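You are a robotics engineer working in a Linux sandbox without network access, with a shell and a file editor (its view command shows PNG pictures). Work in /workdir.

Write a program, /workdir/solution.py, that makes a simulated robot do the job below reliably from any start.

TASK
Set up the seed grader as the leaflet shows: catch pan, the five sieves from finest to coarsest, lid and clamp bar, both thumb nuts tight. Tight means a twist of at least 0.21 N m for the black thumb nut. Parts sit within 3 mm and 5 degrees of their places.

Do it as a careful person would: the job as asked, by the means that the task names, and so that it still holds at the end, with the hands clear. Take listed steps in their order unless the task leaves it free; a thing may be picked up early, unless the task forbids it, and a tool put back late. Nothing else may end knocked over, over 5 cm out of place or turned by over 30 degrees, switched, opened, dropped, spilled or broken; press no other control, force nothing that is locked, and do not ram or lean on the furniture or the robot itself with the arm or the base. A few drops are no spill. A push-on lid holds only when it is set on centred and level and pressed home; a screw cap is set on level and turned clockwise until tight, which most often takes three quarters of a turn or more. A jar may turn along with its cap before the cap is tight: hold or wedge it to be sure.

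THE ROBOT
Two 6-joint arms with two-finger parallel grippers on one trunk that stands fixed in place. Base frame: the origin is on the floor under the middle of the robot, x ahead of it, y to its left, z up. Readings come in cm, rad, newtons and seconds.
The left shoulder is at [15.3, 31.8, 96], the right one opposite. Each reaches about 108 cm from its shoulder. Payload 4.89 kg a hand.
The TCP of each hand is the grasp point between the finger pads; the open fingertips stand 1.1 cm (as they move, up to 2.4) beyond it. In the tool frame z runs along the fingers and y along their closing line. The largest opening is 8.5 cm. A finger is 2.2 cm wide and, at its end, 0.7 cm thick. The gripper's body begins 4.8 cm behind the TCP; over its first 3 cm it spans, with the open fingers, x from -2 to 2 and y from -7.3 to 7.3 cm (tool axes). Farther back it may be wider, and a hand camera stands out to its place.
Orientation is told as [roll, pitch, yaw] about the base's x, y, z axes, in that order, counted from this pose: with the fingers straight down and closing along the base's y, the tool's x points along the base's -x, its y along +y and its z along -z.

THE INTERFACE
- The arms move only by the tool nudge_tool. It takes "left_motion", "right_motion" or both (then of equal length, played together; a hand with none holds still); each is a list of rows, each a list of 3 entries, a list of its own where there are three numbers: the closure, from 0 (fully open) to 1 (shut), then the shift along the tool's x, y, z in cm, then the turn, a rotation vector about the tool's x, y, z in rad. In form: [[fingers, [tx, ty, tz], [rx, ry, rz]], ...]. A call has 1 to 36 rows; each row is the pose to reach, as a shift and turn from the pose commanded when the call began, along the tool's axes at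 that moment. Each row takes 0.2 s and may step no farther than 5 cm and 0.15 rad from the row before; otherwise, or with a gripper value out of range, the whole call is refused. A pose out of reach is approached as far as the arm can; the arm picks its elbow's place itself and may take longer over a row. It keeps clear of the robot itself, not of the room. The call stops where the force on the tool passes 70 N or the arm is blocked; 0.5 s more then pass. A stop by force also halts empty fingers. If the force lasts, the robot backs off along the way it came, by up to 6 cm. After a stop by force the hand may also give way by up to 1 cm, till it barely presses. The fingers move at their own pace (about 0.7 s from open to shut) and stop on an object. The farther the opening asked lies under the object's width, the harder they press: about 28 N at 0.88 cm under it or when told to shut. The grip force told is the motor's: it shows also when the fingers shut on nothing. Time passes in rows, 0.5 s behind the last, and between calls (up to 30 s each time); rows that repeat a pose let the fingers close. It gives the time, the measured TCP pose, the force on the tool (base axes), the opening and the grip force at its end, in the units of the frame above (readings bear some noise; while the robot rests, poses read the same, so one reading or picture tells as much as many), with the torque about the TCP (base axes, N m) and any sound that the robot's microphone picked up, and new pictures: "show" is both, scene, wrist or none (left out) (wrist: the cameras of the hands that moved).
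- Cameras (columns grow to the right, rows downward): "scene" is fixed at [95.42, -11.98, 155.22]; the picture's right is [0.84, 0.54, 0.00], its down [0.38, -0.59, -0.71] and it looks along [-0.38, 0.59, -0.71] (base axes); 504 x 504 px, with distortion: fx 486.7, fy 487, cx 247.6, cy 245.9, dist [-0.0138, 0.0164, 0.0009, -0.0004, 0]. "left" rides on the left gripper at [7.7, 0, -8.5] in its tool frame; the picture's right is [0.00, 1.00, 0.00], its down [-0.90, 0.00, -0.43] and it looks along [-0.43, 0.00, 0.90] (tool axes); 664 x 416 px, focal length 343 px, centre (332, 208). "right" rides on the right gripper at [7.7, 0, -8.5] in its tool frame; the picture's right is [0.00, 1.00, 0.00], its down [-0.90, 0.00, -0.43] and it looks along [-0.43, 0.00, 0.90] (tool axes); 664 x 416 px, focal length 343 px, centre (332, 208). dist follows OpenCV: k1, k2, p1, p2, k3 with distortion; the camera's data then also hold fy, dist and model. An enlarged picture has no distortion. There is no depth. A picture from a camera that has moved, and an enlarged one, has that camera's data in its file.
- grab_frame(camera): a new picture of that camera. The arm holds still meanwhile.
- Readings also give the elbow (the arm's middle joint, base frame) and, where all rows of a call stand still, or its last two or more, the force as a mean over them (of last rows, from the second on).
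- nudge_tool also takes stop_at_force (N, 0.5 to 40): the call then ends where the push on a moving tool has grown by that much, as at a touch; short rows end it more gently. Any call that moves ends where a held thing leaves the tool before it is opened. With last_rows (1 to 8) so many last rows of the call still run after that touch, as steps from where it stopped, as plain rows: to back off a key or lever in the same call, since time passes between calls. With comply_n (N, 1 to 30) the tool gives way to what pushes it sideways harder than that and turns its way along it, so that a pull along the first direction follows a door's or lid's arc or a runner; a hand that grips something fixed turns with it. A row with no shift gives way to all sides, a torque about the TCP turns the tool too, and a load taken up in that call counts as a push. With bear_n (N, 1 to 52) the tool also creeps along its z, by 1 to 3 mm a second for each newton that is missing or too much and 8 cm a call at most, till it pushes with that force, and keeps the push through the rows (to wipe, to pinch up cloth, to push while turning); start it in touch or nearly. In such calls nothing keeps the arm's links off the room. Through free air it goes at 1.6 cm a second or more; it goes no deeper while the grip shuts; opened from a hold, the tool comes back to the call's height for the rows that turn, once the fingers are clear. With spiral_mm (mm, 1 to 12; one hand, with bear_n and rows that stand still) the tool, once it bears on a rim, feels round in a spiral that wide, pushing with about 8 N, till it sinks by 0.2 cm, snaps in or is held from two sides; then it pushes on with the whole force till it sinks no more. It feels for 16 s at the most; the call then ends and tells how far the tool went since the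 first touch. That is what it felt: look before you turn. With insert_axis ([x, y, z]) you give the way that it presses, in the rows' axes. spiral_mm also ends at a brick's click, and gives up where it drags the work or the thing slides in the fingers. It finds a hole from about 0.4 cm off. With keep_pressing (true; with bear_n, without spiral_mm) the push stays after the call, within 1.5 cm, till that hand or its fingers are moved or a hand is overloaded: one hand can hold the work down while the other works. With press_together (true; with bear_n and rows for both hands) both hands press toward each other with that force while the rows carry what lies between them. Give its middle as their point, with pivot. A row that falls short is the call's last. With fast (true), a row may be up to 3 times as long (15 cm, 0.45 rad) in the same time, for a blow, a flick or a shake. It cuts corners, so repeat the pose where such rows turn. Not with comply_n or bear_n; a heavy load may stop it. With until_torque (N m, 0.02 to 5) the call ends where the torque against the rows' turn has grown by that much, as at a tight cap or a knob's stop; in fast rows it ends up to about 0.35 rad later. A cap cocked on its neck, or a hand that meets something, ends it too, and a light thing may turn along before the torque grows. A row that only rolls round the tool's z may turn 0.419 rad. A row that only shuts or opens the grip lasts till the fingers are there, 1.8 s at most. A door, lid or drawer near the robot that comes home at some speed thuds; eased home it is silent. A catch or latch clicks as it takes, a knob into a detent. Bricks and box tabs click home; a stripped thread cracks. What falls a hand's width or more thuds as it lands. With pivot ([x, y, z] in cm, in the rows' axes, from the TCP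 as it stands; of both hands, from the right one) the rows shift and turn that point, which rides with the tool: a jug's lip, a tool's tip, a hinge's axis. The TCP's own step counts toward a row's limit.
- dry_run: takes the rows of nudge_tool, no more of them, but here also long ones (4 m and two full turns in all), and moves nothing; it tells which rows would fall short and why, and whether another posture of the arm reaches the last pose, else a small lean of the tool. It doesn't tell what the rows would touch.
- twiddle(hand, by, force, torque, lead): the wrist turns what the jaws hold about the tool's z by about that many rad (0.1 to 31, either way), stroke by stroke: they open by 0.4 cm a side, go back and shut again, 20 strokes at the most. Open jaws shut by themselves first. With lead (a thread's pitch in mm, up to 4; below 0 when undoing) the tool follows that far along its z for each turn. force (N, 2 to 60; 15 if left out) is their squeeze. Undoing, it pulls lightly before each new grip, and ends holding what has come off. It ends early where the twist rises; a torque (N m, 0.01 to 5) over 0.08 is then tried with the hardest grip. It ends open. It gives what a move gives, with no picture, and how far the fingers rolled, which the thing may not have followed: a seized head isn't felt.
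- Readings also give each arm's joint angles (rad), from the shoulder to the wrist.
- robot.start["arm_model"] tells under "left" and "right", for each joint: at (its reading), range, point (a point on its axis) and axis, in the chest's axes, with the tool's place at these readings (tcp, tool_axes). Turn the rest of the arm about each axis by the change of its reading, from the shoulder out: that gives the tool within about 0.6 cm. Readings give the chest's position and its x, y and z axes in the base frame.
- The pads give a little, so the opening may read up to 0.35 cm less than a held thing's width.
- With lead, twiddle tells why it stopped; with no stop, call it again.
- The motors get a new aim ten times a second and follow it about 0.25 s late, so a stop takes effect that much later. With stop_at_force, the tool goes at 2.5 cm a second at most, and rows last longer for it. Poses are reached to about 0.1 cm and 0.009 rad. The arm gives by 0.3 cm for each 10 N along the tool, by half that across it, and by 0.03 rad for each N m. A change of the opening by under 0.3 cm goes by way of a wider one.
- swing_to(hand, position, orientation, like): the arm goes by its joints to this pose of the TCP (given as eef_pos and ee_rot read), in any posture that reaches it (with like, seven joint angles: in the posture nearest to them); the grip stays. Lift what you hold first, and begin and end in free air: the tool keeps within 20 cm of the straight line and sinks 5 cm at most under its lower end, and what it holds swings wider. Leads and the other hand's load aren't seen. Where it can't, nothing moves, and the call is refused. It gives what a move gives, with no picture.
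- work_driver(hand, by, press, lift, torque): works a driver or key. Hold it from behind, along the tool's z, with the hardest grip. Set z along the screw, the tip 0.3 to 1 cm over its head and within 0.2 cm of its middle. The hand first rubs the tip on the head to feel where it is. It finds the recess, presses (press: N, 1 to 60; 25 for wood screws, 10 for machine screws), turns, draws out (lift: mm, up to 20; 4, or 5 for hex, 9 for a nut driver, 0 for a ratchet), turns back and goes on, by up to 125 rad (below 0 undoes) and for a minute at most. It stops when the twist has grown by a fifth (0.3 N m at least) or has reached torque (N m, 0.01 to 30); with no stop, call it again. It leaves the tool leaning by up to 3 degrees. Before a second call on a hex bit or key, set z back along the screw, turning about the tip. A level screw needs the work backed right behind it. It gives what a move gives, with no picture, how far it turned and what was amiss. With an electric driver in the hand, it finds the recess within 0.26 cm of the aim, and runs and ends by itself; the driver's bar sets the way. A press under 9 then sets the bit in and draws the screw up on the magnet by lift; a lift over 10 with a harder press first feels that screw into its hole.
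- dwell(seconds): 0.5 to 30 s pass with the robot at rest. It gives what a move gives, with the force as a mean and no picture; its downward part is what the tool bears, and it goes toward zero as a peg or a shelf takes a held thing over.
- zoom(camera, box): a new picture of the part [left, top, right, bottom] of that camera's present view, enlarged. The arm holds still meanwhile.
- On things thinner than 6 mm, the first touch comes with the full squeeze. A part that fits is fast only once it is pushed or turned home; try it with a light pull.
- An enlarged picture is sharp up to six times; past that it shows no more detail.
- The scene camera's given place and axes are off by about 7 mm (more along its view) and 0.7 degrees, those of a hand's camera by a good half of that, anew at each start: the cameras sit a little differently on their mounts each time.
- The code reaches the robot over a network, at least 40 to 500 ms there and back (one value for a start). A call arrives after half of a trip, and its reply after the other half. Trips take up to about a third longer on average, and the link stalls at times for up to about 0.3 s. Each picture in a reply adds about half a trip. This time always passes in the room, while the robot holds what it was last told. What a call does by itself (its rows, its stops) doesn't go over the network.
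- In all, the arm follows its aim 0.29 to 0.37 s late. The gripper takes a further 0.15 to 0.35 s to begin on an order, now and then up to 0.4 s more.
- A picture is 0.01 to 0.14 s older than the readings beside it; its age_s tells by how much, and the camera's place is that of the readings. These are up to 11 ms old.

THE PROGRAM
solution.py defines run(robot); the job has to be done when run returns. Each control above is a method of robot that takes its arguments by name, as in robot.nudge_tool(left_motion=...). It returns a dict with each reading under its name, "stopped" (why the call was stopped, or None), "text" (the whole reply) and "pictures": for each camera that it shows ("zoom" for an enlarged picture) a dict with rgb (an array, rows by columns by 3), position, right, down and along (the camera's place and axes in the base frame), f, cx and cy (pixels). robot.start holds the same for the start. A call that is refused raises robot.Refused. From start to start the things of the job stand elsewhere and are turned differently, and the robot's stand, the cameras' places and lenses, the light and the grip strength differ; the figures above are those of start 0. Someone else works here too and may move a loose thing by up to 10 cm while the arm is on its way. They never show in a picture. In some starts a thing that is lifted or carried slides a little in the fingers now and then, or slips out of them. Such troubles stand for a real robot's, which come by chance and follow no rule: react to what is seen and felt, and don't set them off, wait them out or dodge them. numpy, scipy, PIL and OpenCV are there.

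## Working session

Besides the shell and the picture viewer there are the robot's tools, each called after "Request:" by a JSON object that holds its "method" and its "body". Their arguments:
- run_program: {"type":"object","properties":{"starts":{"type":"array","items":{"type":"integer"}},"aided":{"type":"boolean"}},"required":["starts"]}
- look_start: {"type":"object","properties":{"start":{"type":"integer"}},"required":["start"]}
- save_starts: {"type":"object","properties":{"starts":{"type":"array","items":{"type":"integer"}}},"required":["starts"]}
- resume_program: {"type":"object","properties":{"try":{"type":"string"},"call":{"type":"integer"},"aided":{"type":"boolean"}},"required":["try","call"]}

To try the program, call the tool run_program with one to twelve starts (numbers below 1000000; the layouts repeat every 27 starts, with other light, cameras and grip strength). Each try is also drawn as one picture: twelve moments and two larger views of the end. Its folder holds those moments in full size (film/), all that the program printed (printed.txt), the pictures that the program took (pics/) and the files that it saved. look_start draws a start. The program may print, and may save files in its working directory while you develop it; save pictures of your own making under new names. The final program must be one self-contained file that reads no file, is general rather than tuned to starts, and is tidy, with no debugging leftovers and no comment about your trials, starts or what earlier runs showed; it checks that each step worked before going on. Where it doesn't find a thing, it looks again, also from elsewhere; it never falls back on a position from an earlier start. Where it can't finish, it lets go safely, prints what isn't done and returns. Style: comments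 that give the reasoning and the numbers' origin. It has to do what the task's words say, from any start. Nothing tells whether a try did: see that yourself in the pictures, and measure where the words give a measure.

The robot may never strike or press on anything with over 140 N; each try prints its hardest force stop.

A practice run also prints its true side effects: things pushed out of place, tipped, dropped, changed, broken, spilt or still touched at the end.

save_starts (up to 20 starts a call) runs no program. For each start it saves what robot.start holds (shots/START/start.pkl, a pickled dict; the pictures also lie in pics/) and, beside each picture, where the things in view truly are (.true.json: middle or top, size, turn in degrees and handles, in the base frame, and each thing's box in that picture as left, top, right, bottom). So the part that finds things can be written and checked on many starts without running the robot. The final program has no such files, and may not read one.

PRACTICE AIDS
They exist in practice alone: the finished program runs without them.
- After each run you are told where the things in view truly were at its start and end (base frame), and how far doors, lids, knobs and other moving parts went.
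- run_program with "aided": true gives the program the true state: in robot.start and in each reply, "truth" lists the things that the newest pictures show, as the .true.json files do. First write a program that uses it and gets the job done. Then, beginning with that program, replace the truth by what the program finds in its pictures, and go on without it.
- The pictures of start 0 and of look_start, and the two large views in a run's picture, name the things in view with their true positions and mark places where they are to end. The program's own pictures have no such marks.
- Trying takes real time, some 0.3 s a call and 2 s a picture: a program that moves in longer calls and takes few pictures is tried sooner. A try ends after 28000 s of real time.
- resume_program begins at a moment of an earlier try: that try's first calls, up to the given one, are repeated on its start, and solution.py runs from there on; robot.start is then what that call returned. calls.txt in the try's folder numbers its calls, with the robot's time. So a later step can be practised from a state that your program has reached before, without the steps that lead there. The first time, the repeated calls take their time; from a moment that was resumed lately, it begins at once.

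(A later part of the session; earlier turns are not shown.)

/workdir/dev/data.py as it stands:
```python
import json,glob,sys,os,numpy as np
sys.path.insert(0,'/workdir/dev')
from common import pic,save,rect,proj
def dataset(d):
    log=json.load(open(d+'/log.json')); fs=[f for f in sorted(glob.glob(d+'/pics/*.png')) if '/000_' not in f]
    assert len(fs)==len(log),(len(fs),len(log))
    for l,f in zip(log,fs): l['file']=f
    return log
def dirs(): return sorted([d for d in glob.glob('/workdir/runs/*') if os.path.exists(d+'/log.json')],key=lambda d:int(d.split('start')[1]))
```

```bash
cd /workdir; cat src/60_find.py src/70_eyes.py
```

```text
# ------------------------------------------------------------------------------------------
# Finding things in pictures
# ------------------------------------------------------------------------------------------
MAP_STEP = 0.25                 # cm to a pixel of the maps that are searched

# The support below which a sighting is clutter.  Shapes are sought in this order, as the
# stand's ring and the lid could pass for a dish, and the lid's knob for a nut.
LEAST_SUPPORT = {STAND: 0.42, LID: 0.66, BAR: 0.57, DISH: 0.42, NUT: 0.58}
HUES = {'red sieve': 6, 'orange sieve': 25, 'yellow sieve': 45, 'green sieve': 117,
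        'blue sieve': 217}
GREY = 0.27                     # steel that mirrors the bench stays below this saturation


def likely_places(view, shape, middle, reach):
    """Places within `reach` of `middle` where the picture has edges like the part's top face.

    The picture is redrawn as a map at the height of that face, where its outline has the same
    size all over.  Edge directions are doubled, so it's all one which side is the brighter.
    """
    height = 0.8 if shape is LID else shape.height
    steps = np.arange(-reach - shape.radius, reach + shape.radius, MAP_STEP)
    points = grid(middle[0] + steps, middle[1] + steps, [middle[2] + height])
    points = points.reshape(len(steps), len(steps), 3)
    blur = 0.4 * MAP_STEP * view.f / norm(view.eye - middle)
    colours = np.sqrt(view.sample(view.project(points), blur)) @ COLOUR_AXES
    dx, dy = (cv2.Sobel(colours, -1, *order) for order in ((0, 1), (1, 0)))
    weight = view.shows(points) / (dot(dx, dx) + dot(dy, dy) + 0.02)
    field = [(dot(dx, dx) - dot(dy, dy)) * weight, 2 * dot(dx, dy) * weight]

    edges = np.vstack(edges_of(shape, 100 * UP))
    edges = edges[abs(edges[:, 0, 2] - height) < 0.1]
    size = int(shape.radius / MAP_STEP) + 2
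    yaws = np.radians(np.arange(0, 180, 4 if shape is BAR else 180))
    matches = []
    for yaw in yaws:
        at, way = (edges @ turned(yaw * UP).T).transpose(1, 2, 0)
        cells = tuple(np.rint(at[:2] / MAP_STEP).astype(int) + size)
        matches.append(0)
        for part, values in zip(field, (way[1] ** 2 - way[0] ** 2, -2 * way[0] * way[1])):
            kernel = np.zeros((2 * size + 1,) * 2, np.float32)
            np.add.at(kernel, cells, values / len(edges))
            matches[-1] += cv2.filter2D(part, -1, kernel)
    match, which = np.max(matches, 0), np.argmax(matches, 0)
    peaks = np.argwhere((match == cv2.dilate(match, np.ones((9, 9)))) & (match > 0.45))
    peaks = sorted(map(tuple, peaks), key=lambda cell: -match[cell])[:5 if shape is STAND else 14]
    turns = np.radians(np.arange(0, 180, 10 if shape is STAND else 180))
    return [Place(points[cell] - height * UP, yaws[which[cell]] + turn)
            for cell in peaks for turn in turns]


def colour_of(seen, radius, height):
    """Median hue (degrees), saturation and brightness on a circle about a part's axis."""
    points = seen.at + circle(radius, height, 36)[:, 0] @ seen.axes.T
    points = points[seen.view.shows(points) | ~seen.view.shows(points).any()]
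    colours = seen.view.sample(seen.view.project(points)[None])[0] ** (1 / 2.2) + 1e-3
    brightness = colours.max(1, keepdims=True)
    middle = np.median(colours / brightness, 0) * np.median(brightness)
    return cv2.cvtColor(np.float32([[middle]]), cv2.COLOR_RGB2HSV)[0, 0]


def kind_of(shape, seen, rigour=1.0):
    """What a sighting shows, if its edges and colours are right for that shape; else None."""
    if seen is None or seen.support < rigour * LEAST_SUPPORT[shape]:
        return None
    if shape is DISH:
        hue, saturation, _ = colour_of(seen, 3.7, 2.2)
        if saturation < GREY:
            return 'catch pan'
        return min(HUES, key=lambda name: abs(wrap(hue - HUES[name], 360)))
    if shape is LID:                    # a dark knob on a white plate
        plate, knob = colour_of(seen, 3.2, 0.8), colour_of(seen, 0.9, 2.4)
        return 'lid' if plate[1] < GREY and knob[2] < 0.88 * plate[2] else None
    if shape is NUT:                    # black, with a still darker hole
        hole, top = colour_of(seen, 0.15, 1.9), colour_of(seen, 1.0, 1.9)
        return 'nut' if top[1] < GREY and hole[2] < 0.7 * top[2] else None
    return 'clamp bar' if shape is BAR else 'stand'


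def kind(name):
    """The two nuts look alike."""
    return 'nut' if name.endswith('nut') else name


def spot_in_view(view):
    """The middle of the part of the bench that a view takes in, and that part's radius."""
    ray = view.rays(np.array(view.rgb.shape[1::-1]) / 2)
    distance = (view.eye[2] - TABLE) / max(-ray[2], 0.3)
    middle = np.append((view.eye + distance * ray)[:2], TABLE)
    return middle, min(0.65 * distance * view.rgb.shape[1] / view.f, 45.0)


def confirm(view, name, place, reach):
    """The sighting of a thing near where it is known to lie, or None."""
    shape = shape_of(name)
    seen = fit(view, shape, place.at, turned(place.yaw * UP), on_bench(shape, reach))
    return seen if kind_of(shape, seen, 0.75) == kind(name) else None


def identify(view):
    """Kind and sighting of each thing that the view shows on the bench."""
    found = []
    for shape in LEAST_SUPPORT:
        fits = [fit(view, shape, at, turned(yaw * UP), on_bench(shape, 0.7))
                for at, yaw in likely_places(view, shape, *spot_in_view(view))]
        for seen in sorted(filter(None, fits), key=lambda seen: -seen.support):
            what = kind_of(shape, seen)
            if what and not any(overlap(what, seen.at, other, place_of(sighting))
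                                for other, sighting in found):
                found.append((what, seen))
    return found


def overlap(name, at, other, place):
    """Whether a thing at `at` would have its middle within another, or the other way round."""
    away = abs((at - place.at) @ turned(place.yaw * UP))[:2]
    if shape_of(other) in (BAR, STAND):
        return (away < (BAR_HALF if shape_of(other) is BAR else BASE_HALF)).all()
    return norm(away) < min(max(shape_of(name).radius, shape_of(other).radius), DISH.radius)


def shape_of(name):
    return {'stand': STAND, 'nut': NUT}.get(name) or PARTS[name].shape


def printed_points(views):
    """Points well above the bench that two of the views share, triangulated from features."""
    sift, features = cv2.SIFT_create(contrastThreshold=0.02), []
    for view in views:
        keys, codes = sift.detectAndCompute(np.uint8(view.rgb.mean(2)), None)
        if len(keys) > 1:
            features.append((view.eye, view.rays(cv2.KeyPoint_convert(keys)), codes))
    points = []
    for (a, a_rays, a_codes), (b, b_rays, b_codes) in combinations(features, 2):
        for best, second in cv2.BFMatcher().knnMatch(a_codes, b_codes, k=2):
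            u, v = a_rays[best.queryIdx], b_rays[best.trainIdx]
            if best.distance < 0.85 * second.distance and u @ v < 0.99 and norm(a - b) > 5:
                s, t = np.linalg.lstsq(np.column_stack([u, -v]), b - a, rcond=None)[0]
                # The cameras' directions are good to about a degree.
                if min(s, t) > 14 and norm(a + s * u - b - t * v) < 0.015 * max(s, t):
                    points.append((t * (a + s * u) + s * (b + t * v)) / (s + t))
    points = np.reshape(points, (-1, 3))
    return points[(points[:, 2] > TABLE + 1) & (points[:, 2] < TABLE + LEAFLET_HEIGHT)]


def find_leaflet(views):
    """A box round the leaflet: the leaning sheet on which most of the points lie, or None."""
    points = printed_points(views) - TABLE * UP
    if len(points) < 25:
        return None
    best = (0,)
    for back in heading(np.radians(np.arange(360))):
        feet = points @ back - points[:, 2] * np.tan(LEAFLET_LEAN)
        votes = np.exp(-(feet - feet[:, None]) ** 2).sum(1)
        if votes.max() > best[0]:
            best = (votes.max(), back, feet, feet[votes.argmax()])
    votes, back, feet, foot = best
    if votes < 20:
        return None
    along = np.cross(back, UP)
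    spread = points[abs(feet - foot) < 1.2] @ along
    middles = np.median(spread) + np.arange(-20, 20.5, 0.5)
    counts = (abs(spread - middles[:, None]) < LEAFLET_WIDTH / 2).sum(1)
    middles = middles[counts >= counts.max() - 1]       # all that the points leave open
    slope = np.cos(LEAFLET_LEAN) * UP + np.sin(LEAFLET_LEAN) * back
    axes = np.column_stack([along, np.cross(slope, along), slope])
    length = LEAFLET_HEIGHT / np.cos(LEAFLET_LEAN)
    # The box reaches from 0.5 cm before the sheet to 14 cm behind it, where its prop stands.
    centre = TABLE * UP + foot * back + axes @ (middles.mean(), 6.75, length / 2)
    return centre, axes, ((LEAFLET_WIDTH + np.ptp(middles)) / 2, 7.25, length / 2 + 0.5)




# ------------------------------------------------------------------------------------------
# Keeping track of the bench
# ------------------------------------------------------------------------------------------
SPREAD = 60.0                   # parts are sought this far from the stand; no arm gets farther
CLOSE_UP_SUPPORT = 0.33         # enough to know a part by, where it is expected
CAMERA = np.array([7.7, 0.0, -8.5])                     # in the tool frame
GAZE = np.array([-np.sin(0.3), 0.0, np.cos(0.3)])       # the middle of what the fingers leave free


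def viewpoints(room, side, target, distance, lowest, count):
    """Free poses with the TCP above `lowest` that look at `target`, from sides well apart."""
    poses = grid([0], [0], [0], [0], np.radians(np.arange(-30, 51, 5)),
                 np.radians(np.arange(0, 360, 10)))
    poses[:, :3] = target - tool_axes(poses) @ (CAMERA + distance * GAZE)
    poses[:, 2] = np.maximum(poses[:, 2], lowest)
    poses = poses[room.clearance(side, poses, gripper_balls(FULL_GAP)) > OPEN_AIR]
    if not len(poses):
        return []
    poses[:, 5] = posture(side, poses).yaw
    spread = min(np.ptp(poses[:, 5]), 3.6) / max(count - 1, 1)
    wanted = np.mean([poses[:, 5].min(), poses[:, 5].max()])
    wanted = wanted + spread * (np.arange(count) - (count - 1) / 2)
    return [poses[(abs(poses[:, 5] - yaw) + abs(poses[:, 4])).argmin()] for yaw in wanted]


def best_of(fits, least):
    """The sighting with most support, if that is more than `least`; else None."""
    return max((seen for seen in fits if seen and seen.support > least),
               key=lambda seen: seen.support, default=None)


def best_agreed(sightings):
    """The sightings round the place that has most support, the nearest camera's first.

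    Before its mount is measured, the scene camera may put a thing 4 cm off.
    """
    groups = [[other for other in sightings if norm(other.at - seen.at) < 4.5]
              for seen in sightings]
    group = max(groups, key=lambda group: sum(seen.support ** 2 for seen in group), default=[])
    return sorted(group, key=lambda seen: norm(seen.view.eye - seen.at))


class Eyes:
    """Takes pictures and enters what they show in the bench's record."""

    def __init__(self, robot, hands, bench):
        self.robot, self.hands, self.bench = robot, hands, bench
        self.mounts = {}            # camera: its shift and turn from the given place

    def view(self, camera, box=None):
        if box is None:
            picture = self.robot.grab_frame(camera=camera)['pictures'][camera]
        else:
            picture = self.robot.zoom(camera=camera, box=box)['pictures']['zoom']
        arms = [robot_balls(side, hand.aim, gripper_balls(min(round(hand.gap, 1), FULL_GAP)))
                for side, hand in self.hands.items()]
        body = np.vstack([np.column_stack([centres[0], radii]) for centres, radii in arms])
        return View(camera, picture, body, self.mounts.get(camera, np.zeros(6)))

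    def hide_stack(self, view):
        """Counts the parts on the stand among what blocks the view."""
        seats = {name: self.bench.seat(name) for name in self.bench.fitted}
        view.hide([part_balls(shape_of(name), at, turned(yaw * UP))
                   for name, (at, yaw) in seats.items()])

    def scene_views(self):
        """The scene in four overlapping enlargements, which are sharper and undistorted."""
        height, width = self.robot.start['pictures']['scene']['rgb'].shape[:2]
        return [self.view('scene', [x * width // 9, y * height // 9,
                                    (x + 5) * width // 9, (y + 5) * height // 9])
                for x in (0, 4) for y in (0, 4)]

    def on_the_bench(self):
        """The names of the parts that ought to lie on the bench."""
        held = [hand.load.name for hand in self.hands.values() if hand.load]
        return [name for name in PARTS if name not in self.bench.fitted and name not in held]

    def believable(self, name, seen):
        """False for a part that would be in the stand, far off, or drawn on the leaflet."""
        stand = self.bench.stand
        for centre, axes, half in self.bench.tall:
            sight = (np.linspace(seen.view.eye, seen.at, 60) - centre) @ axes
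            if (abs(sight) < half).all(1).any():
                return False
        return norm(seen.at - stand.at) < SPREAD and not overlap(name, seen.at, 'stand', stand)

    def take_stock(self, views, found):
        """Works out the cameras' mounts and all places from the things found in the views."""
        sightings = {'stand': best_agreed([seen for what, seen in found if what == 'stand'])}
        self.bench.stand = place_of(sightings['stand'][0])
        for name in self.on_the_bench():
            taken = {other: place_of(row[0]) for other, row in sightings.items() if row}
            sightings[name] = best_agreed([
                seen for what, seen in found if what == kind(name) and self.believable(name, seen)
                and all(norm(seen.at - place.at) > 4.5 for other, place in taken.items()
                        if kind(other) == what)])
        for reach in (1.0, 0.4, None):
            mounts, places = reconcile({name: row for name, row in sightings.items() if row})
            if reach:
                rows = [[confirm(view, *item, reach) for item in places.items()] for view in views]
                sightings = {name: list(filter(None, row)) for name, *row in zip(places, *rows)}
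                if not sightings['stand']:
                    raise Trouble('the pictures disagree on where the stand is')
        self.mounts.update(mounts)
        self.bench.stand, self.bench.loose = places.pop('stand'), places
        if not self.bench.tall:
            self.bench.tall = list(filter(None, [find_leaflet(views)]))
        for name in list(places):
            if not any(self.believable(name, seen) for seen in sightings[name]):
                del places[name]
        self.bench.widen_area()

    def notice(self, view):
        """Enters the parts that a view shows, moved or not, and gives their names."""
        loose, shown = self.bench.loose, []
        self.hide_stack(view)
        for name, place in loose.items():
            seen = confirm(view, name, place, 0.7)
            if seen:
                loose[name] = place_of(seen)
                shown.append(name)
        for what, seen in identify(view):
            names = [name for name in self.on_the_bench()
                     if kind(name) == what and name not in shown]
            if names and self.believable(what, seen) and not any(
                    overlap(what, seen.at, other, loose[other]) for other in shown):
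                # Of two nuts it is the one that lay near, or else the one that is missing.
                name = min(names, key=lambda n: norm(loose[n].at - seen.at) if n in loose else 12)
                loose[name] = place_of(seen)
                shown.append(name)
        return shown

    def take_in_hand(self, hand, name, place):
        """Notes how the fingers have shut on a part that still stands; False if it isn't there.

        Its height is known at this moment, so one picture tells the rest to 0.05 cm.
        """
        shape = shape_of(name)
        axes = turned(hand.aim[5] * UP)
        seen = fit(self.view(hand.side), shape, place.at, axes, np.eye(3, 6) * [[0.6], [0.6], [0.2]])
        if seen is None or seen.support < CLOSE_UP_SUPPORT:
            return False
        hand.note_load(name, np.append(seen.at[:2], place.at[2]), axes)
        return True

    def load_has_slid(self, hand):
        """Sees whether the load has slid or tipped between the pads, and if so notes how.

        From so near, a move along the line of sight is only known to 0.2 cm.  So the record
        stands unless the picture clearly speaks against it.
        """
        name, shape = hand.load.name, shape_of(hand.load.name)
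        view, (at, axes) = self.view(hand.side), hand.load_at(hand.pose)
        ways = np.kron(np.eye(2), turned(hand.aim[5] * UP).T)[[0, 1, 2, 4]]
        fits = [fit(view, shape, at, axes, ways * np.array(reach)[:, None]) for reach in
                ((0.1, 0.12, 0.1, 0.015), (0.3, 0.12, 0.45, 0.08), (0.5, 0.12, 1.3, 0.25))]
        slid = best_of(fits, max(CLOSE_UP_SUPPORT, fits[0].support + 0.1 if fits[0] else 0))
        if slid:
            hand.note_load(name, slid.at, slid.axes)
        return bool(slid)

    def shows_seated(self, view, name):
        """Whether the view shows the part on its seat.

        The stand isn't fixed, and turns a little as a nut is tightened.  So its place is checked
        too: by its own edges or, once the stack hides them, by the two nuts.
        """
        bench = self.bench

        def seen_near(shape, place):
            places = [place] + (likely_places(view, NUT, place.at, 3.0) if shape is NUT else [])
            seen = best_of([fit(view, shape, at, turned(yaw * UP), on_bench(shape, 0.7))
                            for at, yaw in places], 0.45 if shape is NUT else CLOSE_UP_SUPPORT)
            return seen and place_of(seen)

        part, stand = seen_near(shape_of(name), bench.seat(name)), None
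        if all(nut in bench.fitted for nut in NUTS):
            a, b = (seen_near(NUT, bench.seat(nut)) for nut in NUTS)
            if not (a and b and abs(norm((a.at - b.at)[:2]) - 2 * ROD_OFFSET) < 0.4):
                return False
            stand = Place((a.at + b.at) / 2, np.arctan2(*(a.at - b.at)[1::-1]))
        elif 'clamp bar' not in bench.fitted:
            self.hide_stack(view)
            stand = seen_near(STAND, bench.stand)
        # One picture is good to 0.2 cm; the first look, from all sides, is better than that.
        if stand and (norm((stand.at - bench.stand.at)[:2])
                      + ROD_OFFSET * abs(wrap(stand.yaw - bench.stand.yaw))) > 0.2:
            bench.stand = Place(np.append(stand.at[:2], TABLE), stand.yaw)
        return bool(part) and norm(part.at - bench.seat(name).at) < 0.5
```

```bash
cd /workdir; cat src/80_job.py
```

```text
# ------------------------------------------------------------------------------------------
# The job
# ------------------------------------------------------------------------------------------
TOUCH = 4.0                     # a push that tells of contact; the readings' noise is under 1 N
BUMP = 7.0                      # a push that ends a move on which nothing should be met
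SEATED = 0.28                   # a part that isn't home stands 0.6 cm or more too high
LEAD = 0.125 / (2 * np.pi)      # cm to the rad, of the rods' M8 thread
TIGHT = 0.21                    # N m, as the task asks
CHATTER = 0.06                  # N m by which the wrist's readings scatter on a tight nut
NOTCH = 0.05                    # rad between two readings: a rise of 0.04 N m
PATIENCE = 6                    # mishaps with one part before the job is given up


def trial_offset(count, spacing, turnable):
    """A change of pose to feel for a hole: a sunflower spiral covers the ground evenly."""
    radius = spacing * np.sqrt(count)
    turn = turnable * min(radius, 0.12) / ROD_OFFSET * np.sin(1.7 * count)
    return np.append(radius * heading(2.4 * count), (0, 0, turn))


def axis_of_turn(before, after):
    """The point (x, y) about which the hand has swung from one pose to the other.

    A nut gripped off its middle leads the hand round its rod.  A short swing says little about
    that; the 0.3 then keeps the answer near the hand.
    """
    swing = np.exp(1j * (after[5] - before[5]))
    arm = complex(*(after - before)[:2]) * np.conj(swing - 1) / (abs(swing - 1) ** 2 + 0.3)
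    return after[:2] - ((arm * swing).real, (arm * swing).imag)


def surely_tight(twists):
    """Whether the mean of the last four twists tops what is asked by twice its own error."""
    return len(twists) >= 4 and np.mean(twists[-4:]) > TIGHT + CHATTER


class Job:
    def __init__(self, robot):
        self.robot = robot
        self.hands = {side: Hand(robot, side) for side in SIDES}
        self.bench = Bench()
        self.eyes = Eyes(robot, self.hands, self.bench)
        self.sides = []             # the hands whose cameras have been measured well
        self.lost = {}              # name: where a missing part was last known to be
        self.tight = set()          # the nuts that have been felt to be tight

    def travel(self, hand, goal):
        """Takes the hand to a pose: quickly in the open, with care near things.

        A load is looked at after each leg.  If it has slid, the way ends there with False.
        """
        room, tool = self.bench.room(), hand.balls()

        def clearance(poses):
            return room.clearance(hand.side, poses, tool)

        def along_leg(corner):
            return clearance(np.vstack([hand.aim, between(hand.aim, corner, 0.7, 0.04)]))

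        def toll(points):
            return self.bench.carrying_toll(shape_of(hand.load.name), points) if hand.load else 1.0

        goal = np.append(goal[:5], posture(hand.side, goal).yaw)
        direct = along_leg(goal)
        if norm((goal - hand.aim) * POSE_WEIGHTS) < 4 and direct.min() > 0.8 * min(direct[[0, -1]]):
            corners = [goal]
        else:
            leaving, arriving = way_out(clearance, hand.aim), way_out(clearance, goal)
            way = leaving and arriving and find_way(hand.side, clearance, leaving[-1],
                                                    arriving[-1], toll)
            if not way:
                raise Trouble(f'the {hand.side} hand finds no free way to {goal[:3].round(1)}')
            corners = leaving[1:] + way + arriving[-2::-1]
        for corner in corners:
            start = hand.aim
            if along_leg(corner).min() > FREE - 0.2:
                hand.glide(corner)
            elif hand.creep(corner, BUMP):
                hand.creep(start, BUMP)
                raise Trouble(f'the {hand.side} hand touched something on its way')
            if hand.load and self.eyes.load_has_slid(hand):
                return False
        return True

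    def park(self, sides=SIDES):
        for side in sides:
            if norm(self.hands[side].aim - parking(side)) > 1:
                self.travel(self.hands[side], parking(side))

    def use(self, side):
        """Gives that hand, with the other one out of its way."""
        self.park([other for other in SIDES if other != side])
        return self.hands[side]

    def views_of(self, side, target, distance, lowest, count):
        """Takes the hand from one viewpoint to the next, giving its view from each."""
        poses = viewpoints(self.bench.room(), side, target, distance, lowest, count)
        for pose in sorted(poses, key=lambda pose: abs(pose[5] - self.hands[side].aim[5])):
            self.travel(self.use(side), pose)
            yield self.eyes.view(side)

    def views_round(self, target, distance, lowest, count):
        """Views of a place from several sides, by the nearer hand and then by the other."""
        for side in sorted(self.sides, key=lambda side: norm(self.hands[side].aim[:3] - target)):
            yield from self.views_of(side, target, distance, lowest, count)

    def survey(self):
        """Looks the bench over with all cameras, finds the things and measures the mounts.

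        Views from far and near and from all sides tell a shifted camera from a turned one.  A
        hand that can't get near the stand lacks them, and is left out of the work.
        """
        bench, views, found = self.bench, [], []

        def look(more):
            count = len(views)
            for view in more:
                views.append(view)
                found.extend(identify(view))
            stands = best_agreed([seen for what, seen in found if what == 'stand'])
            if stands:
                bench.stand = place_of(stands[0])
            return len(views) - count

        self.park()
        middle = spot_in_view(self.eyes.view('scene'))[0]
        look(self.eyes.scene_views())
        self.sides, close_by = [], (21, ROD_TOP + 6, 3)
        middle = bench.stand.at if bench.stand else middle
        for side in sorted(SIDES, key=lambda side: norm(shoulder(side) - middle)):
            middle = bench.stand.at if bench.stand else middle
            if self.sides and not viewpoints(bench.room(), side, middle + 19 * UP, *close_by):
                continue
            self.hands[side].fingers(FULL_GAP)
            ahead = unit(middle * (1, 1, 0))
            for way in (1, -1):
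                target = middle - 8 * ahead + way * 18 * SIDES[side] * np.cross(UP, ahead)
                look(self.views_of(side, target, 48, ROD_TOP + 10, 1))
            if bench.stand and look(self.views_of(side, bench.stand.at + 19 * UP, *close_by)):
                self.sides.append(side)
        if not self.sides or 'stand' not in dict(found):
            raise Trouble('the stand is nowhere to be seen within reach')
        self.eyes.take_stock(views, found)

    def look_again(self, name):
        """Looks what has become of the things after a mishap with that part."""
        self.park()
        for view in self.eyes.scene_views():
            self.eyes.notice(view)
        if self.bench.fitted:
            self.inspect(name if name in self.bench.fitted else list(self.bench.fitted)[-1])

    def search(self, name):
        """Looks for a part round where it was last, then over the whole bench."""
        def views():
            if name in self.lost:
                yield from self.views_round(np.append(self.lost[name][:2], TABLE), 32,
                                            CRUISE + 6, 3)
            self.park()
            yield from self.eyes.scene_views()
            for target in self.bench.stand.at + 25 * heading(np.arange(7) * 2 * np.pi / 7):
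                yield from self.views_round(target, 42, ROD_TOP + 6, 1)

        if not any(name in self.eyes.notice(view) for view in views()):
            raise Trouble(f'the {name} is nowhere to be seen')

    def approach(self, name, relay_cost):
        """Brings a hand over the part, once more if it finds that the part has been moved."""
        bench = self.bench
        for _ in range(6):
            if name not in bench.loose:
                self.search(name)
            grip, spot = bench.plan(name, self.sides, relay_cost)
            hand, place = self.use(grip.side), bench.loose[name]
            site = bench.site_for(name, spot)
            pose = bench.site_on_bench(name, place).pose(grip, site.pose(grip, hand.aim[5])[5])
            self.travel(hand, shifted(pose, LOOK_LIFT * UP))
            hand.fingers(open_gap(site.shape))
            if name not in self.eyes.notice(self.eyes.view(hand.side)):
                self.lost[name] = bench.loose.pop(name).at
            elif norm(bench.loose[name].at - place.at) < 0.7:
                return grip, spot, bench.site_on_bench(name, bench.loose[name]).pose(grip, pose[5])
        raise Trouble(f'the {name} is never where it was last seen')

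    def shut_on(self, hand, name, pose):
        """Lowers the open fingers round the part and shuts them; tells whether they have it."""
        width, above = shape_of(name).width, shifted(pose, LOOK_LIFT * UP)
        if norm((above - hand.aim) * POSE_WEIGHTS) > 0.3:
            self.travel(hand, above)
        if hand.creep(pose, TOUCH):
            return False
        hand.fingers(width - 1)
        return abs(hand.gap - width) < 0.35

    def grasp(self, hand, name, pose):
        """Takes the part and lifts it."""
        if (self.shut_on(hand, name, pose)
                and self.eyes.take_in_hand(hand, name, self.bench.loose[name])):
            self.lost[name] = self.bench.loose.pop(name).at
        else:
            hand.fingers(open_gap(shape_of(name)))
        if hand.creep(shifted(pose, LOOK_LIFT * UP), BUMP):
            raise Trouble(f'the hand caught on something as it rose from the {name}\'s place')
        if not hand.load:
            raise Trouble(f'the fingers did not get round the {name}')

    def drag(self, hand, name, pose, spot):
        """Takes the part to the spot just above the bench; the next look shows if it came along.

        The canted pads tip it, which brings its edge 0.3 cm down.
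        """
        end = shifted(pose, spot.at - self.bench.loose[name].at)
        held = self.shut_on(hand, name, pose) and not any(
            hand.creep(shifted(corner, 0.6 * UP), BUMP) for corner in (pose, end))
        if held:
            hand.creep(shifted(end, 0.3 * UP), TOUCH)
        hand.fingers(open_gap(shape_of(name)))
        hand.creep(shifted(hand.aim, LOOK_LIFT * UP), BUMP)
        if not held:
            raise Trouble(f'the {name} could not be drawn into the open')

    def set_down(self, hand, site):
        """Carries the load to its site and lets it go there, once it has gone all the way down."""
        for _ in range(10):
            self.eyes.load_has_slid(hand)
            home = hand.bringing(site.place.at, site.pose(hand.grip(), hand.aim[5])[5])
            if (self.travel(hand, shifted(home, site.lifts[1] * UP))
                    and self.feel_home(hand, home, site.depth)):
                return self.let_go(hand)
        raise Trouble(f'the {hand.load.name} keeps sliding in the fingers')

    def feel_home(self, hand, home, depth):
        """Lowers the load to `home`, where it sits `depth` deep in a rim or on a rod.

        The bar's holes leave less play than the arm's error, so where the load stands up, it is
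        lifted a little and tried close by.  Rubbing it about would drag the stand along.  If it
        has slid in the fingers meanwhile, it is taken up again, and the answer is False.
        """
        name, start = hand.load.name, hand.aim
        middle, spacing, count = home, 0.075, 0
        hand.creep(shifted(home, (depth + HOVER / 2) * UP), TOUCH, 0.25)
        for _ in range(90):
            hand.creep_to_height(home[2] - 0.4, TOUCH, 0.12)
            height = hand.pose[2] - home[2]
            if abs(height) < SEATED:
                return True
            if self.eyes.load_has_slid(hand):
                hand.creep_to_height(start[2], 2 * BUMP)
                return False
            if not 0 < height < depth + 0.4:
                break
            count = count % 20 + 1
            if height < depth - 0.4:    # it has gone in part of the way: go on finely from here
                middle, spacing, count, depth = hand.aim, 0.025, 1, height
            trial = middle + trial_offset(count, spacing, shape_of(name) is BAR)
            trial[2] = hand.aim[2] + 0.3
            hand.creep(trial, TOUCH, 0.12)
            # Where the rods push back, the middle lies that way, by as much as the arm gives.
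            middle = middle + (*0.02 * hand.read('force')[:2], 0, 0, 0, 0.03 * hand.twist())
            hand.ease()
        hand.creep_to_height(start[2], 2 * BUMP)
        raise Trouble(f'the {name} stops {height:.1f} cm above its place')

    def let_go(self, hand):
        shape, hand.load = shape_of(hand.load.name), None
        hand.ease()
        hand.fingers(open_gap(shape))

    def put_back(self, hand):
        """Puts the load on the bench, so that it can be taken anew."""
        name = hand.load.name
        sites = [self.bench.site_on_bench(name, spot) for spot in self.bench.free_spots(name)]
        if not sites:
            raise Trouble(f'there is no room to put the {name} down')
        site = max(sites, key=lambda site: site.rate([hand.grip()])[0]
                   - 0.01 * norm(site.place.at - hand.aim[:3]))
        self.set_down(hand, site)
        self.bench.loose[name] = site.place

    def inspect(self, name):
        """Looks whether a part is on its seat; if not, it is to be taken again and set anew."""
        bench, seat = self.bench, self.bench.seat(name)
        views = self.views_round(np.append(bench.stand.at[:2], seat.at[2]), 21, ROD_TOP + 6, 4)
        if not any(self.eyes.shows_seated(view, name) for view in views):
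            if bench.fitted[name] == PARTS[name].level:     # else it is a nut on its thread
                bench.loose[name] = seat
                del bench.fitted[name]
            raise Trouble(f'the {name} does not show on its seat')

    def fit_part(self, name):
        """Takes a part to its seat, by way of spots on the bench if it has to be held anew."""
        bench = self.bench
        for relay_cost in (0.25, 0.6, 1.0, 2.0):
            grip, spot, pose = self.approach(name, relay_cost)
            hand = self.hands[grip.side]
            if grip.cant:
                self.drag(hand, name, pose, spot)
            else:
                self.grasp(hand, name, pose)
                self.set_down(hand, bench.site_for(name, spot))
            if spot is None:
                bench.fitted[name] = PARTS[name].level
                return self.inspect(name)
            bench.loose[name] = spot
        raise Trouble(f'no grip on the {name} suits its seat')

    def tighten(self, name):
        """Runs a nut down its thread, stroke by stroke, till the wrist feels that it is tight.

        The hand has to lean to reach the rods, so it can't just roll: it swings round the rod.
        """
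        bench, site = self.bench, self.bench.site_on_stand(name)
        grips = grips_for(NUT, self.sides)
        grip = grips[site.rate(grips).argmax()]
        hand, (start, angle) = self.use(grip.side), site.stroke(grip)
        above, twists = shifted(start, site.lifts[1] * UP), []
        self.travel(hand, above)
        hand.fingers(open_gap(NUT))
        while not surely_tight(twists):
            if bench.fitted[name] < NUT_HOME - 0.35 or len(twists) > 40:
                raise Trouble(f'the {name} does not get tight')
            if not hand.creep(start, BUMP, 0.2, 0.12):
                hand.fingers(0)
            if abs(hand.gap - NUT.width) > 0.35:
                hand.fingers(open_gap(NUT))
                hand.creep_to_height(above[2], 2 * BUMP)
                raise Trouble(f'the fingers did not get round the {name}')
            hand.ease()
            # 0.06 cm down is a push of 2 N, which makes the thread take.
            held, begin = hand.pose, np.append(hand.aim[:2], start[2:]) - (0, 0, 0.06, 0, 0, 0)
            end = begin - (0, 0, LEAD * angle, 0, 0, angle)
            stiff = hand.play(between(begin, end, 1, 0.1), until_torque=0.25)
            sunk, axis = LEAD * (held[5] - hand.pose[5]), axis_of_turn(held, hand.pose)
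            bench.fitted[name] -= sunk
            start = np.array([*axis, start[2] - sunk, *start[3:]])
            # The twist builds up over half a radian, and can only be read at rest.  The pads slip
            # on the lobes at 0.35 to 0.5 N m, so the thread can't be overdone.
            while stiff and hand.aim[5] > end[5] + 3 * NOTCH and not surely_tight(twists):
                hand.play([hand.aim - (0, 0, 0, 0, 0, NOTCH)] * 3)
                twists.append(hand.twist())
            if surely_tight(twists):        # and a little more, for good measure
                hand.play([hand.aim - (0, 0, 0, 0, 0, count * NOTCH) for count in (1, 2, 2)])
            hand.fingers(open_gap(NUT))
        if bench.fitted[name] > NUT_HOME + SEATED:
            raise Trouble(f'the {name} jams before it is down on the bar')
        self.tight.add(name)
        self.inspect(name)

    def steps_left(self):
        return ([(self.fit_part, name) for name in PARTS if name not in self.bench.fitted]
                + [(self.tighten, name) for name in NUTS if name not in self.tight])

    def work(self):
        """Goes through the steps.  After a mishap the bench is looked over afresh."""
        for side, hand in self.hands.items():
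            hand.glide(parking(side))
        mishaps = 0
        while self.steps_left() and mishaps < PATIENCE:
            try:
                for hand in self.hands.values():
                    if hand.load:
                        self.put_back(hand)
                if not self.eyes.mounts or (mishaps == 3 and not self.bench.fitted):
                    self.survey()
                elif mishaps:
                    self.look_again(self.steps_left()[0][1])
                step, name = self.steps_left()[0]
                step(name)
                mishaps = 0
            except (Trouble, self.robot.Refused) as trouble:
                print(f'Mishap: {trouble}.')
                mishaps += 1
                if isinstance(trouble, Slip):
                    self.lost[trouble.name], seat = trouble.at, self.bench.seat(trouble.name)
                    if norm((trouble.at - seat.at)[:2]) < 1:        # it will have fallen home
                        self.bench.loose[trouble.name] = seat

    def leave(self):
        """Stands down whatever is still held, clears the hands and says how far the job got."""
        for side, hand in self.hands.items():
            try:
                if hand.load:
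                    self.put_back(hand)
                self.park([side])
            except (Trouble, self.robot.Refused) as trouble:
                print(f'Mishap: {trouble}.')
                with suppress(Trouble):
                    if hand.load:
                        hand.creep_to_height(TABLE, TOUCH)
                        self.let_go(hand)
                hand.creep_to_height(parking(side)[2], BUMP)
        for step, name in self.steps_left():
            print(f'Not done: the {name} is not {"tight" if step == self.tighten else "in place"}.')
        if not self.steps_left():
            print('The grader is set up and both nuts are tight.')


def run(robot):
    job = Job(robot)
    try:
        job.work()
    finally:
        job.leave()
```

```bash
cd /workdir; cat dev/debug.py dev/lib.py dev/drop_run.py dev/show.sh dev/ed.py; nproc; free -g
```

```text
# ---- development wrapper ----
import time, json, traceback, functools
np.set_printoptions(precision=2, suppress=True, linewidth=200)
_L = open('dbg.txt', 'w'); _T = {}; _J = [None]; _S = []
def _p(*a): print(_J[0].robot._n - 1, *a, file=_L, flush=True)
def _wrap(cls, name, after):
    f = getattr(cls, name)
    def g(self, *a, **k):
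        r = f(self, *a, **k); after(self, r, *a, **k); return r
    setattr(cls, name, g)
def _play(h, r, poses, **o):
    l = h.reply
    extra = [x for x in l['text'].split('\n') if x and not x.startswith(('left_', 'right_', 'chest', 'time_s', 'left joints', 'right joints', 'stop', 'hardest'))]
    _p('   ', h.side[0], 't', l['time_s'], len(poses), h.pose, 'e', (h.pose - h.aim)[:3], 'F', h.read('force'), 'T', h.read('wrist_torque'), 'g', h.gap, o or '', (r or '')[:110], extra or '')
_op = Hand.play
def _play2(h, poses, **o):
    try: return _op(h, poses, **o)
    finally: _play(h, h.reply['stopped'], poses, **o)
Hand.play = _play2
_V = []
def _view(e, v, camera, box=None):
    _V.append(dict(truth=_T.get('last'), n=e.robot._n - 1, cam=camera, zoom=bool(box), poses={k: h.pose.tolist() for k, h in e.hands.items()}, gaps={k: h.gap for k, h in e.hands.items()},
                   mount=e.mounts.get(camera, np.zeros(6)).tolist(), load={k: h.load and [h.load.name, h.load.at.tolist(), h.load.axes.tolist()] for k, h in e.hands.items()},
                   stand=e.bench.stand and [*e.bench.stand.at, e.bench.stand.yaw], fitted=list(e.bench.fitted), loose={n: [*p.at, p.yaw] for n, p in e.bench.loose.items()}))
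    json.dump(_V, open('views.json', 'w'), default=float)
_wrap(Eyes, 'view', _view)
def _stock(e, r, views, found):
    b = e.bench
    _p('STOCK', len(views), 'stand', b.stand.at, np.degrees(b.stand.yaw).round(2), {k: np.append(m[:3], np.degrees(m[3:])) for k, m in e.mounts.items()})
    _p('   ', {n: p.at[:2] for n, p in b.loose.items()}); _p('    leaflet', [(c, a[:, 0], np.array(h)) for c, a, h in b.tall])
    _S.append('stock %d %s %.1f' % (len(b.loose), b.stand.at[:2], np.degrees(b.stand.yaw)))
_wrap(Eyes, 'take_stock', _stock)
_wrap(Eyes, 'notice', lambda e, r, v: _p('notice', {n: e.bench.loose[n].at[:2] for n in r}))
def _true(name, near):
    c = [t for t in _T['last'] if kind(name) in t['name'] and ('lid' in t['name']) == (name == 'lid')]
    return min(c, key=lambda t: norm(np.array(t['centre']) - near)) if c else None
_om = Eyes.load_has_slid
def _ml(e, h):
    a, A = h.load_at(h.pose); _F.clear()
    try: r = _om(e, h); return r
    finally:
        b, B = h.load_at(h.pose); Y = turned(h.aim[5] * UP); t = _true(h.load.name, b)
        if norm(a - b) > 1e-6: _S.append('slid%.2f' % norm(a - b))
        _p('LOAD', h.load.name, (b - a) @ Y, np.degrees(Rotation.from_matrix(B @ A.T).as_rotvec() @ Y)[1].round(1), 'sup', np.array([f.support if f else -1 for f in _F]), 'TRUE-est', t and ((np.array(t['centre']) - b - B[:, 2] * shape_of(h.load.name).height / 2) @ Y, t['tilt']))
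Eyes.load_has_slid = _ml
_F = []; _ofit = fit
def fit(*a):
    r = _ofit(*a); _F.append(r); del _F[:-30]; return r
_wrap(Eyes, 'take_in_hand', lambda e, r, h, n, p: _p('TAKE', n, r, _F[-1] and (_F[-1].at - p.at, round(_F[-1].support, 2))))
_oseat = Eyes.shows_seated
def _seat(e, v, n):
    b = e.bench; old = b.stand; _F.clear(); r = _oseat(e, v, n)
    t = _true(n, b.seat(n).at); ts = _true('stand', b.stand.at)
    if b.stand is not old: _S.append('stand%.2f/%.0f' % (norm(b.stand.at - old.at), np.degrees(wrap(b.stand.yaw - old.yaw))))
    if not r: _S.append('?')
    _p('SEAT', n, r, _F[0] and _F[0].at - b.seat(n).at, np.array([f.support if f else -1 for f in _F]), 'true', t and np.array(t['centre']) - b.seat(n).at - shape_of(n).height / 2 * UP, t and t['tilt'],
       'stand', (b.stand.at - old.at)[:2], np.degrees(wrap(b.stand.yaw - old.yaw)).round(1), 'true-now', ts and (np.array(ts['centre'][:2]) - b.stand.at[:2], round(wrap(ts['yaw'] - np.degrees(b.stand.yaw), 180), 1)))
    return r
Eyes.shows_seated = _seat
_ofh = Job.feel_home
def _fh(j, h, home, depth):
    n0, name = j.robot._n, h.load.name
    try: return _ofh(j, h, home, depth)
    finally:
        _p('HOME', name, depth, j.robot._n - n0, h.pose - home)
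        if j.robot._n - n0 > 2: _S.append('(%d)' % (j.robot._n - n0))
Job.feel_home = _fh
_ost = surely_tight
def surely_tight(t): _T['tw'] = t; return _ost(t)
_ot = Job.tighten
def _ti(j, name):
    _p('TIGHTEN', name)
    try: _ot(j, name)
    finally: _S.append('T%.2f/%d' % (j.bench.fitted.get(name, 0), len(_T.get('tw', [])))); _p('TWISTS', np.array(_T.get('tw', [])))
Job.tighten = _ti
def _plan(b, r, name, *a):
    _p('PLAN', name, r[0].side, round(np.degrees(r[0].pitch)), r[0].offset, r[0].cant, r[1]); _S.append('%s:%s%d%s' % (name[:3], r[0].side[0], round(np.degrees(r[0].pitch)), '~' if r[0].cant else '*' if r[1] else ''))
_wrap(Bench, 'plan', _plan)
_oi = Job.__init__
def _init(j, robot): _J[0] = j; _oi(j, robot)
Job.__init__ = _init
def _tr(t, *a): t.args = a; _p('TROUBLE', *a); _S.append('!')
Trouble.__init__ = _tr
_run = run
def run(robot):
    for nm in ('grab_frame', 'zoom'):
        def g(f=getattr(robot, nm), **k):
            r = f(**k); _T['last'] = [{q: t.get(q) for q in ('name', 'centre', 'yaw', 'tilt', 'foot_top_z')} for t in r.get('truth', [])]; return r
        setattr(robot, nm, g)
    try: _run(robot)
    except Exception: _p(traceback.format_exc()); print(traceback.format_exc()[-150:])
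    print(*_S, '| fitted', len(_J[0].bench.fitted), 'cpu', round(time.process_time()), 'MB', __import__('resource').getrusage(0).ru_maxrss // 1024)
import os; os.environ['OMP_NUM_THREADS']=os.environ['OPENBLAS_NUM_THREADS']='1'
import sys; sys.path.insert(0,'/workdir/dev')
from data import *
import time,pickle
exec(''.join(open(f).read() for f in sorted(glob.glob('/workdir/src/*.py'))))
def body_of(poses,gaps):
    out=[]
    for k in SIDES:
        c,r=robot_balls(k,np.array(poses[k]),gripper_balls(round(min(gaps[k],8.5),1))); out.append(np.column_stack([c[0],r]))
    return np.vstack(out)
def view_of(l,mount=np.zeros(6)): return View(l['cam'],pic(l['file']),body_of(l['poses'],l['gaps']),mount)
def things(T):
    out={}
    for t in sorted(T,key=lambda t:t['centre'][1]):
        n=t['name']; p=Place(np.array([*t['centre'][:2],TABLE]),np.radians(t['yaw']))
        if 'lid' in n: n='lid'
        if 'nut' in n: n='second nut' if 'first nut' in out else 'first nut'
        if 'stand' in n: n='stand'
        if n in PARTS or n=='stand': out[n]=p
    return out
def shp(n): return STAND if n=='stand' else PARTS[n].shape
def draw(view,sights,k=2):
    im=cv2.resize(view.rgb.astype(np.uint8),None,fx=k,fy=k,interpolation=cv2.INTER_CUBIC)
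    for n,s in sights:
        for p in s.pixels: cv2.circle(im,tuple(int(round(x)) for x in (p+.5)*k-.5),1,(255,0,255),-1)
        cv2.putText(im,'%s %.2f'%(n[:6],s.support),tuple(int(x*k) for x in view.project(s.at)),0,0.5,(0,255,255),2)
    return im
def logged(d):
    L=json.load(open(d+'/views.json'))
    fs=sorted([f for f in glob.glob(d+'/pics/*.png') if '/000_' not in f],key=lambda f:int(os.path.basename(f).split('_')[0]))
    if len(fs)!=len(L): print('count',d,len(fs),len(L)); L=L[:len(fs)]
    for l,f in zip(L,fs):
        l['file']=f; l['d']=d
        ld=l['load'].get(l['cam']); l['held']=None
        if ld:
            p=np.array(l['poses'][l['cam']]); l['held']=(ld[0],p[:3]+tool_axes(p)@ld[1],tool_axes(p)@np.array(ld[2]),p)
    return L
def lview(l): return view_of(l,np.array(l['mount']))
def overlay(view,shape,at,axes,k=1,im=None,col=(255,0,255)):
    if im is None: im=cv2.resize(view.rgb.astype(np.uint8),None,fx=k,fy=k,interpolation=cv2.INTER_CUBIC)
    for p in trace(view,shape,at,axes)[1]: cv2.circle(im,tuple(int(round(x)) for x in (p+.5)*k-.5),1,col,-1)
    return im
np.set_printoptions(precision=2,suppress=True,linewidth=200)
def bench_of(l):
    b=Bench(); b.stand=Place(np.array(l['stand'][:3]),l['stand'][3]); b.loose={n:Place(np.array(p[:3]),p[3]) for n,p in l['loose'].items()}
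    b.fitted={n:PARTS[n].level for n in l['fitted']}; b.area=np.array([[0,-100],[200,-100],[200,100],[0,100.]]); return b
def tool_of(l):
    ld=l['load'][l['cam']]; sh=shp(ld[0]); return np.vstack([gripper_balls(sh.width),part_balls(sh,np.array(ld[1]),np.array(ld[2]))])
def true_bench(s):
    T={}
    for f in glob.glob(f'/workdir/shots/{s}/pics/*.true.json'):
        j=json.load(open(f))
        for t in (j if isinstance(j,list) else j['things']): T[(t['name'],tuple(t['centre']))]=t
    P=things(list(T.values())); b=Bench(); b.stand=P.pop('stand'); b.loose=P; return b

def _work(j):
    rng = np.random.default_rng(int(abs(j.robot.start['right_eef_pos'][0]) * 100))
    for side, hand in j.hands.items(): hand.glide(parking(side))
    j.survey(); b = j.bench; n_fit = 0; out = []
    drops = set(rng.choice(6, 3, replace=False))
    for i, name in enumerate(list(PARTS)):
        sh = shape_of(name)
        if sh is not NUT: PARTS[name] = Part(sh, BASE_TOP + 2.6 * n_fit if sh is not BAR else PARTS[name].level, 0)
        try:
            if sh is DISH and i not in drops:
                j.fit_part(name); n_fit += 1; continue
            grip, spot, pose = j.approach(name, 9); hand = j.hands[grip.side]
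            if grip.cant: continue
            j.grasp(hand, name, pose)
            for _ in range(300):
                d = rng.uniform(0.5, 9) if sh in (DISH, LID) else rng.uniform(2, 16)
                at = b.stand.at + d * heading(rng.uniform(0, 6.3)); at[2] = BASE_TOP + 2.6 * n_fit + rng.uniform(2, 14)
                goal = hand.bringing(at, hand.aim[5] + rng.normal() * 0.7)
                if b.room().clearance(hand.side, goal, hand.balls())[0] > 0.8 and b.room().clearance(hand.side, goal, gripper_balls(open_gap(sh)))[0] > 0.5: break
            else: goal = shifted(hand.aim, 5 * UP); at = goal[:3]
            j.travel(hand, goal); hand.load = None; hand.fingers(open_gap(sh)); hand.fingers(FULL_GAP if sh is DISH else open_gap(sh))
            n0 = j.robot._n; T = None
            for v in j.views_of(hand.side, np.append(at[:2], TABLE + 3), 32, ROD_TOP + 4, 4): T = _true(name, at) or T
            _p('DROP', name, at - b.stand.at, T); _S.append('[%s]' % (T and (T['tilt'], T['centre'][2]),))
            out.append(dict(name=name, at=list(at), n=(n0, j.robot._n), truth=T, fitted=dict(b.fitted))); json.dump(out, open('drops.json', 'w'))
            if T: b.tall.append((np.array(T['centre']), np.eye(3), (min(sh.radius, 4),) * 2 + (2.5,)))
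        except Trouble as e:
            _S.append(str(e)[:30])
            for h in j.hands.values(): h.load = None; h.fingers(FULL_GAP)
Job.work = _work
Job.leave = lambda j: None
#!/bin/sh
# show.sh RUN FROM TO [width]
awk -v a=$2 -v b=$3 '$1>=a && $1<=b' /workdir/runs/$1/dbg.txt | sed "s/array//g; s/np.float..//g; s/{'stop_at_force': \([0-9]*\).0}/saf\1/; s/  */ /g; s/\[ /[/g; s/ (right hand)//; s/ (left hand)//" | cut -c1-${4:-165}
def sub(path, old, new):
    s = open(path).read()
    assert s.count(old) == 1, (path, old, s.count(old))
    open(path, 'w').write(s.replace(old, new))
def subrange(path, start, end, new):
    s = open(path).read()
    assert s.count(start) == 1, (path, start, s.count(start))
    i = s.index(start); j = s.index(end, i) if end else len(s)
    open(path, 'w').write(s[:i] + new + s[j:])
2
               total        used        free      shared  buff/cache   available
Mem:               3           0           3           0           0           3
Swap:              0           0           0
```

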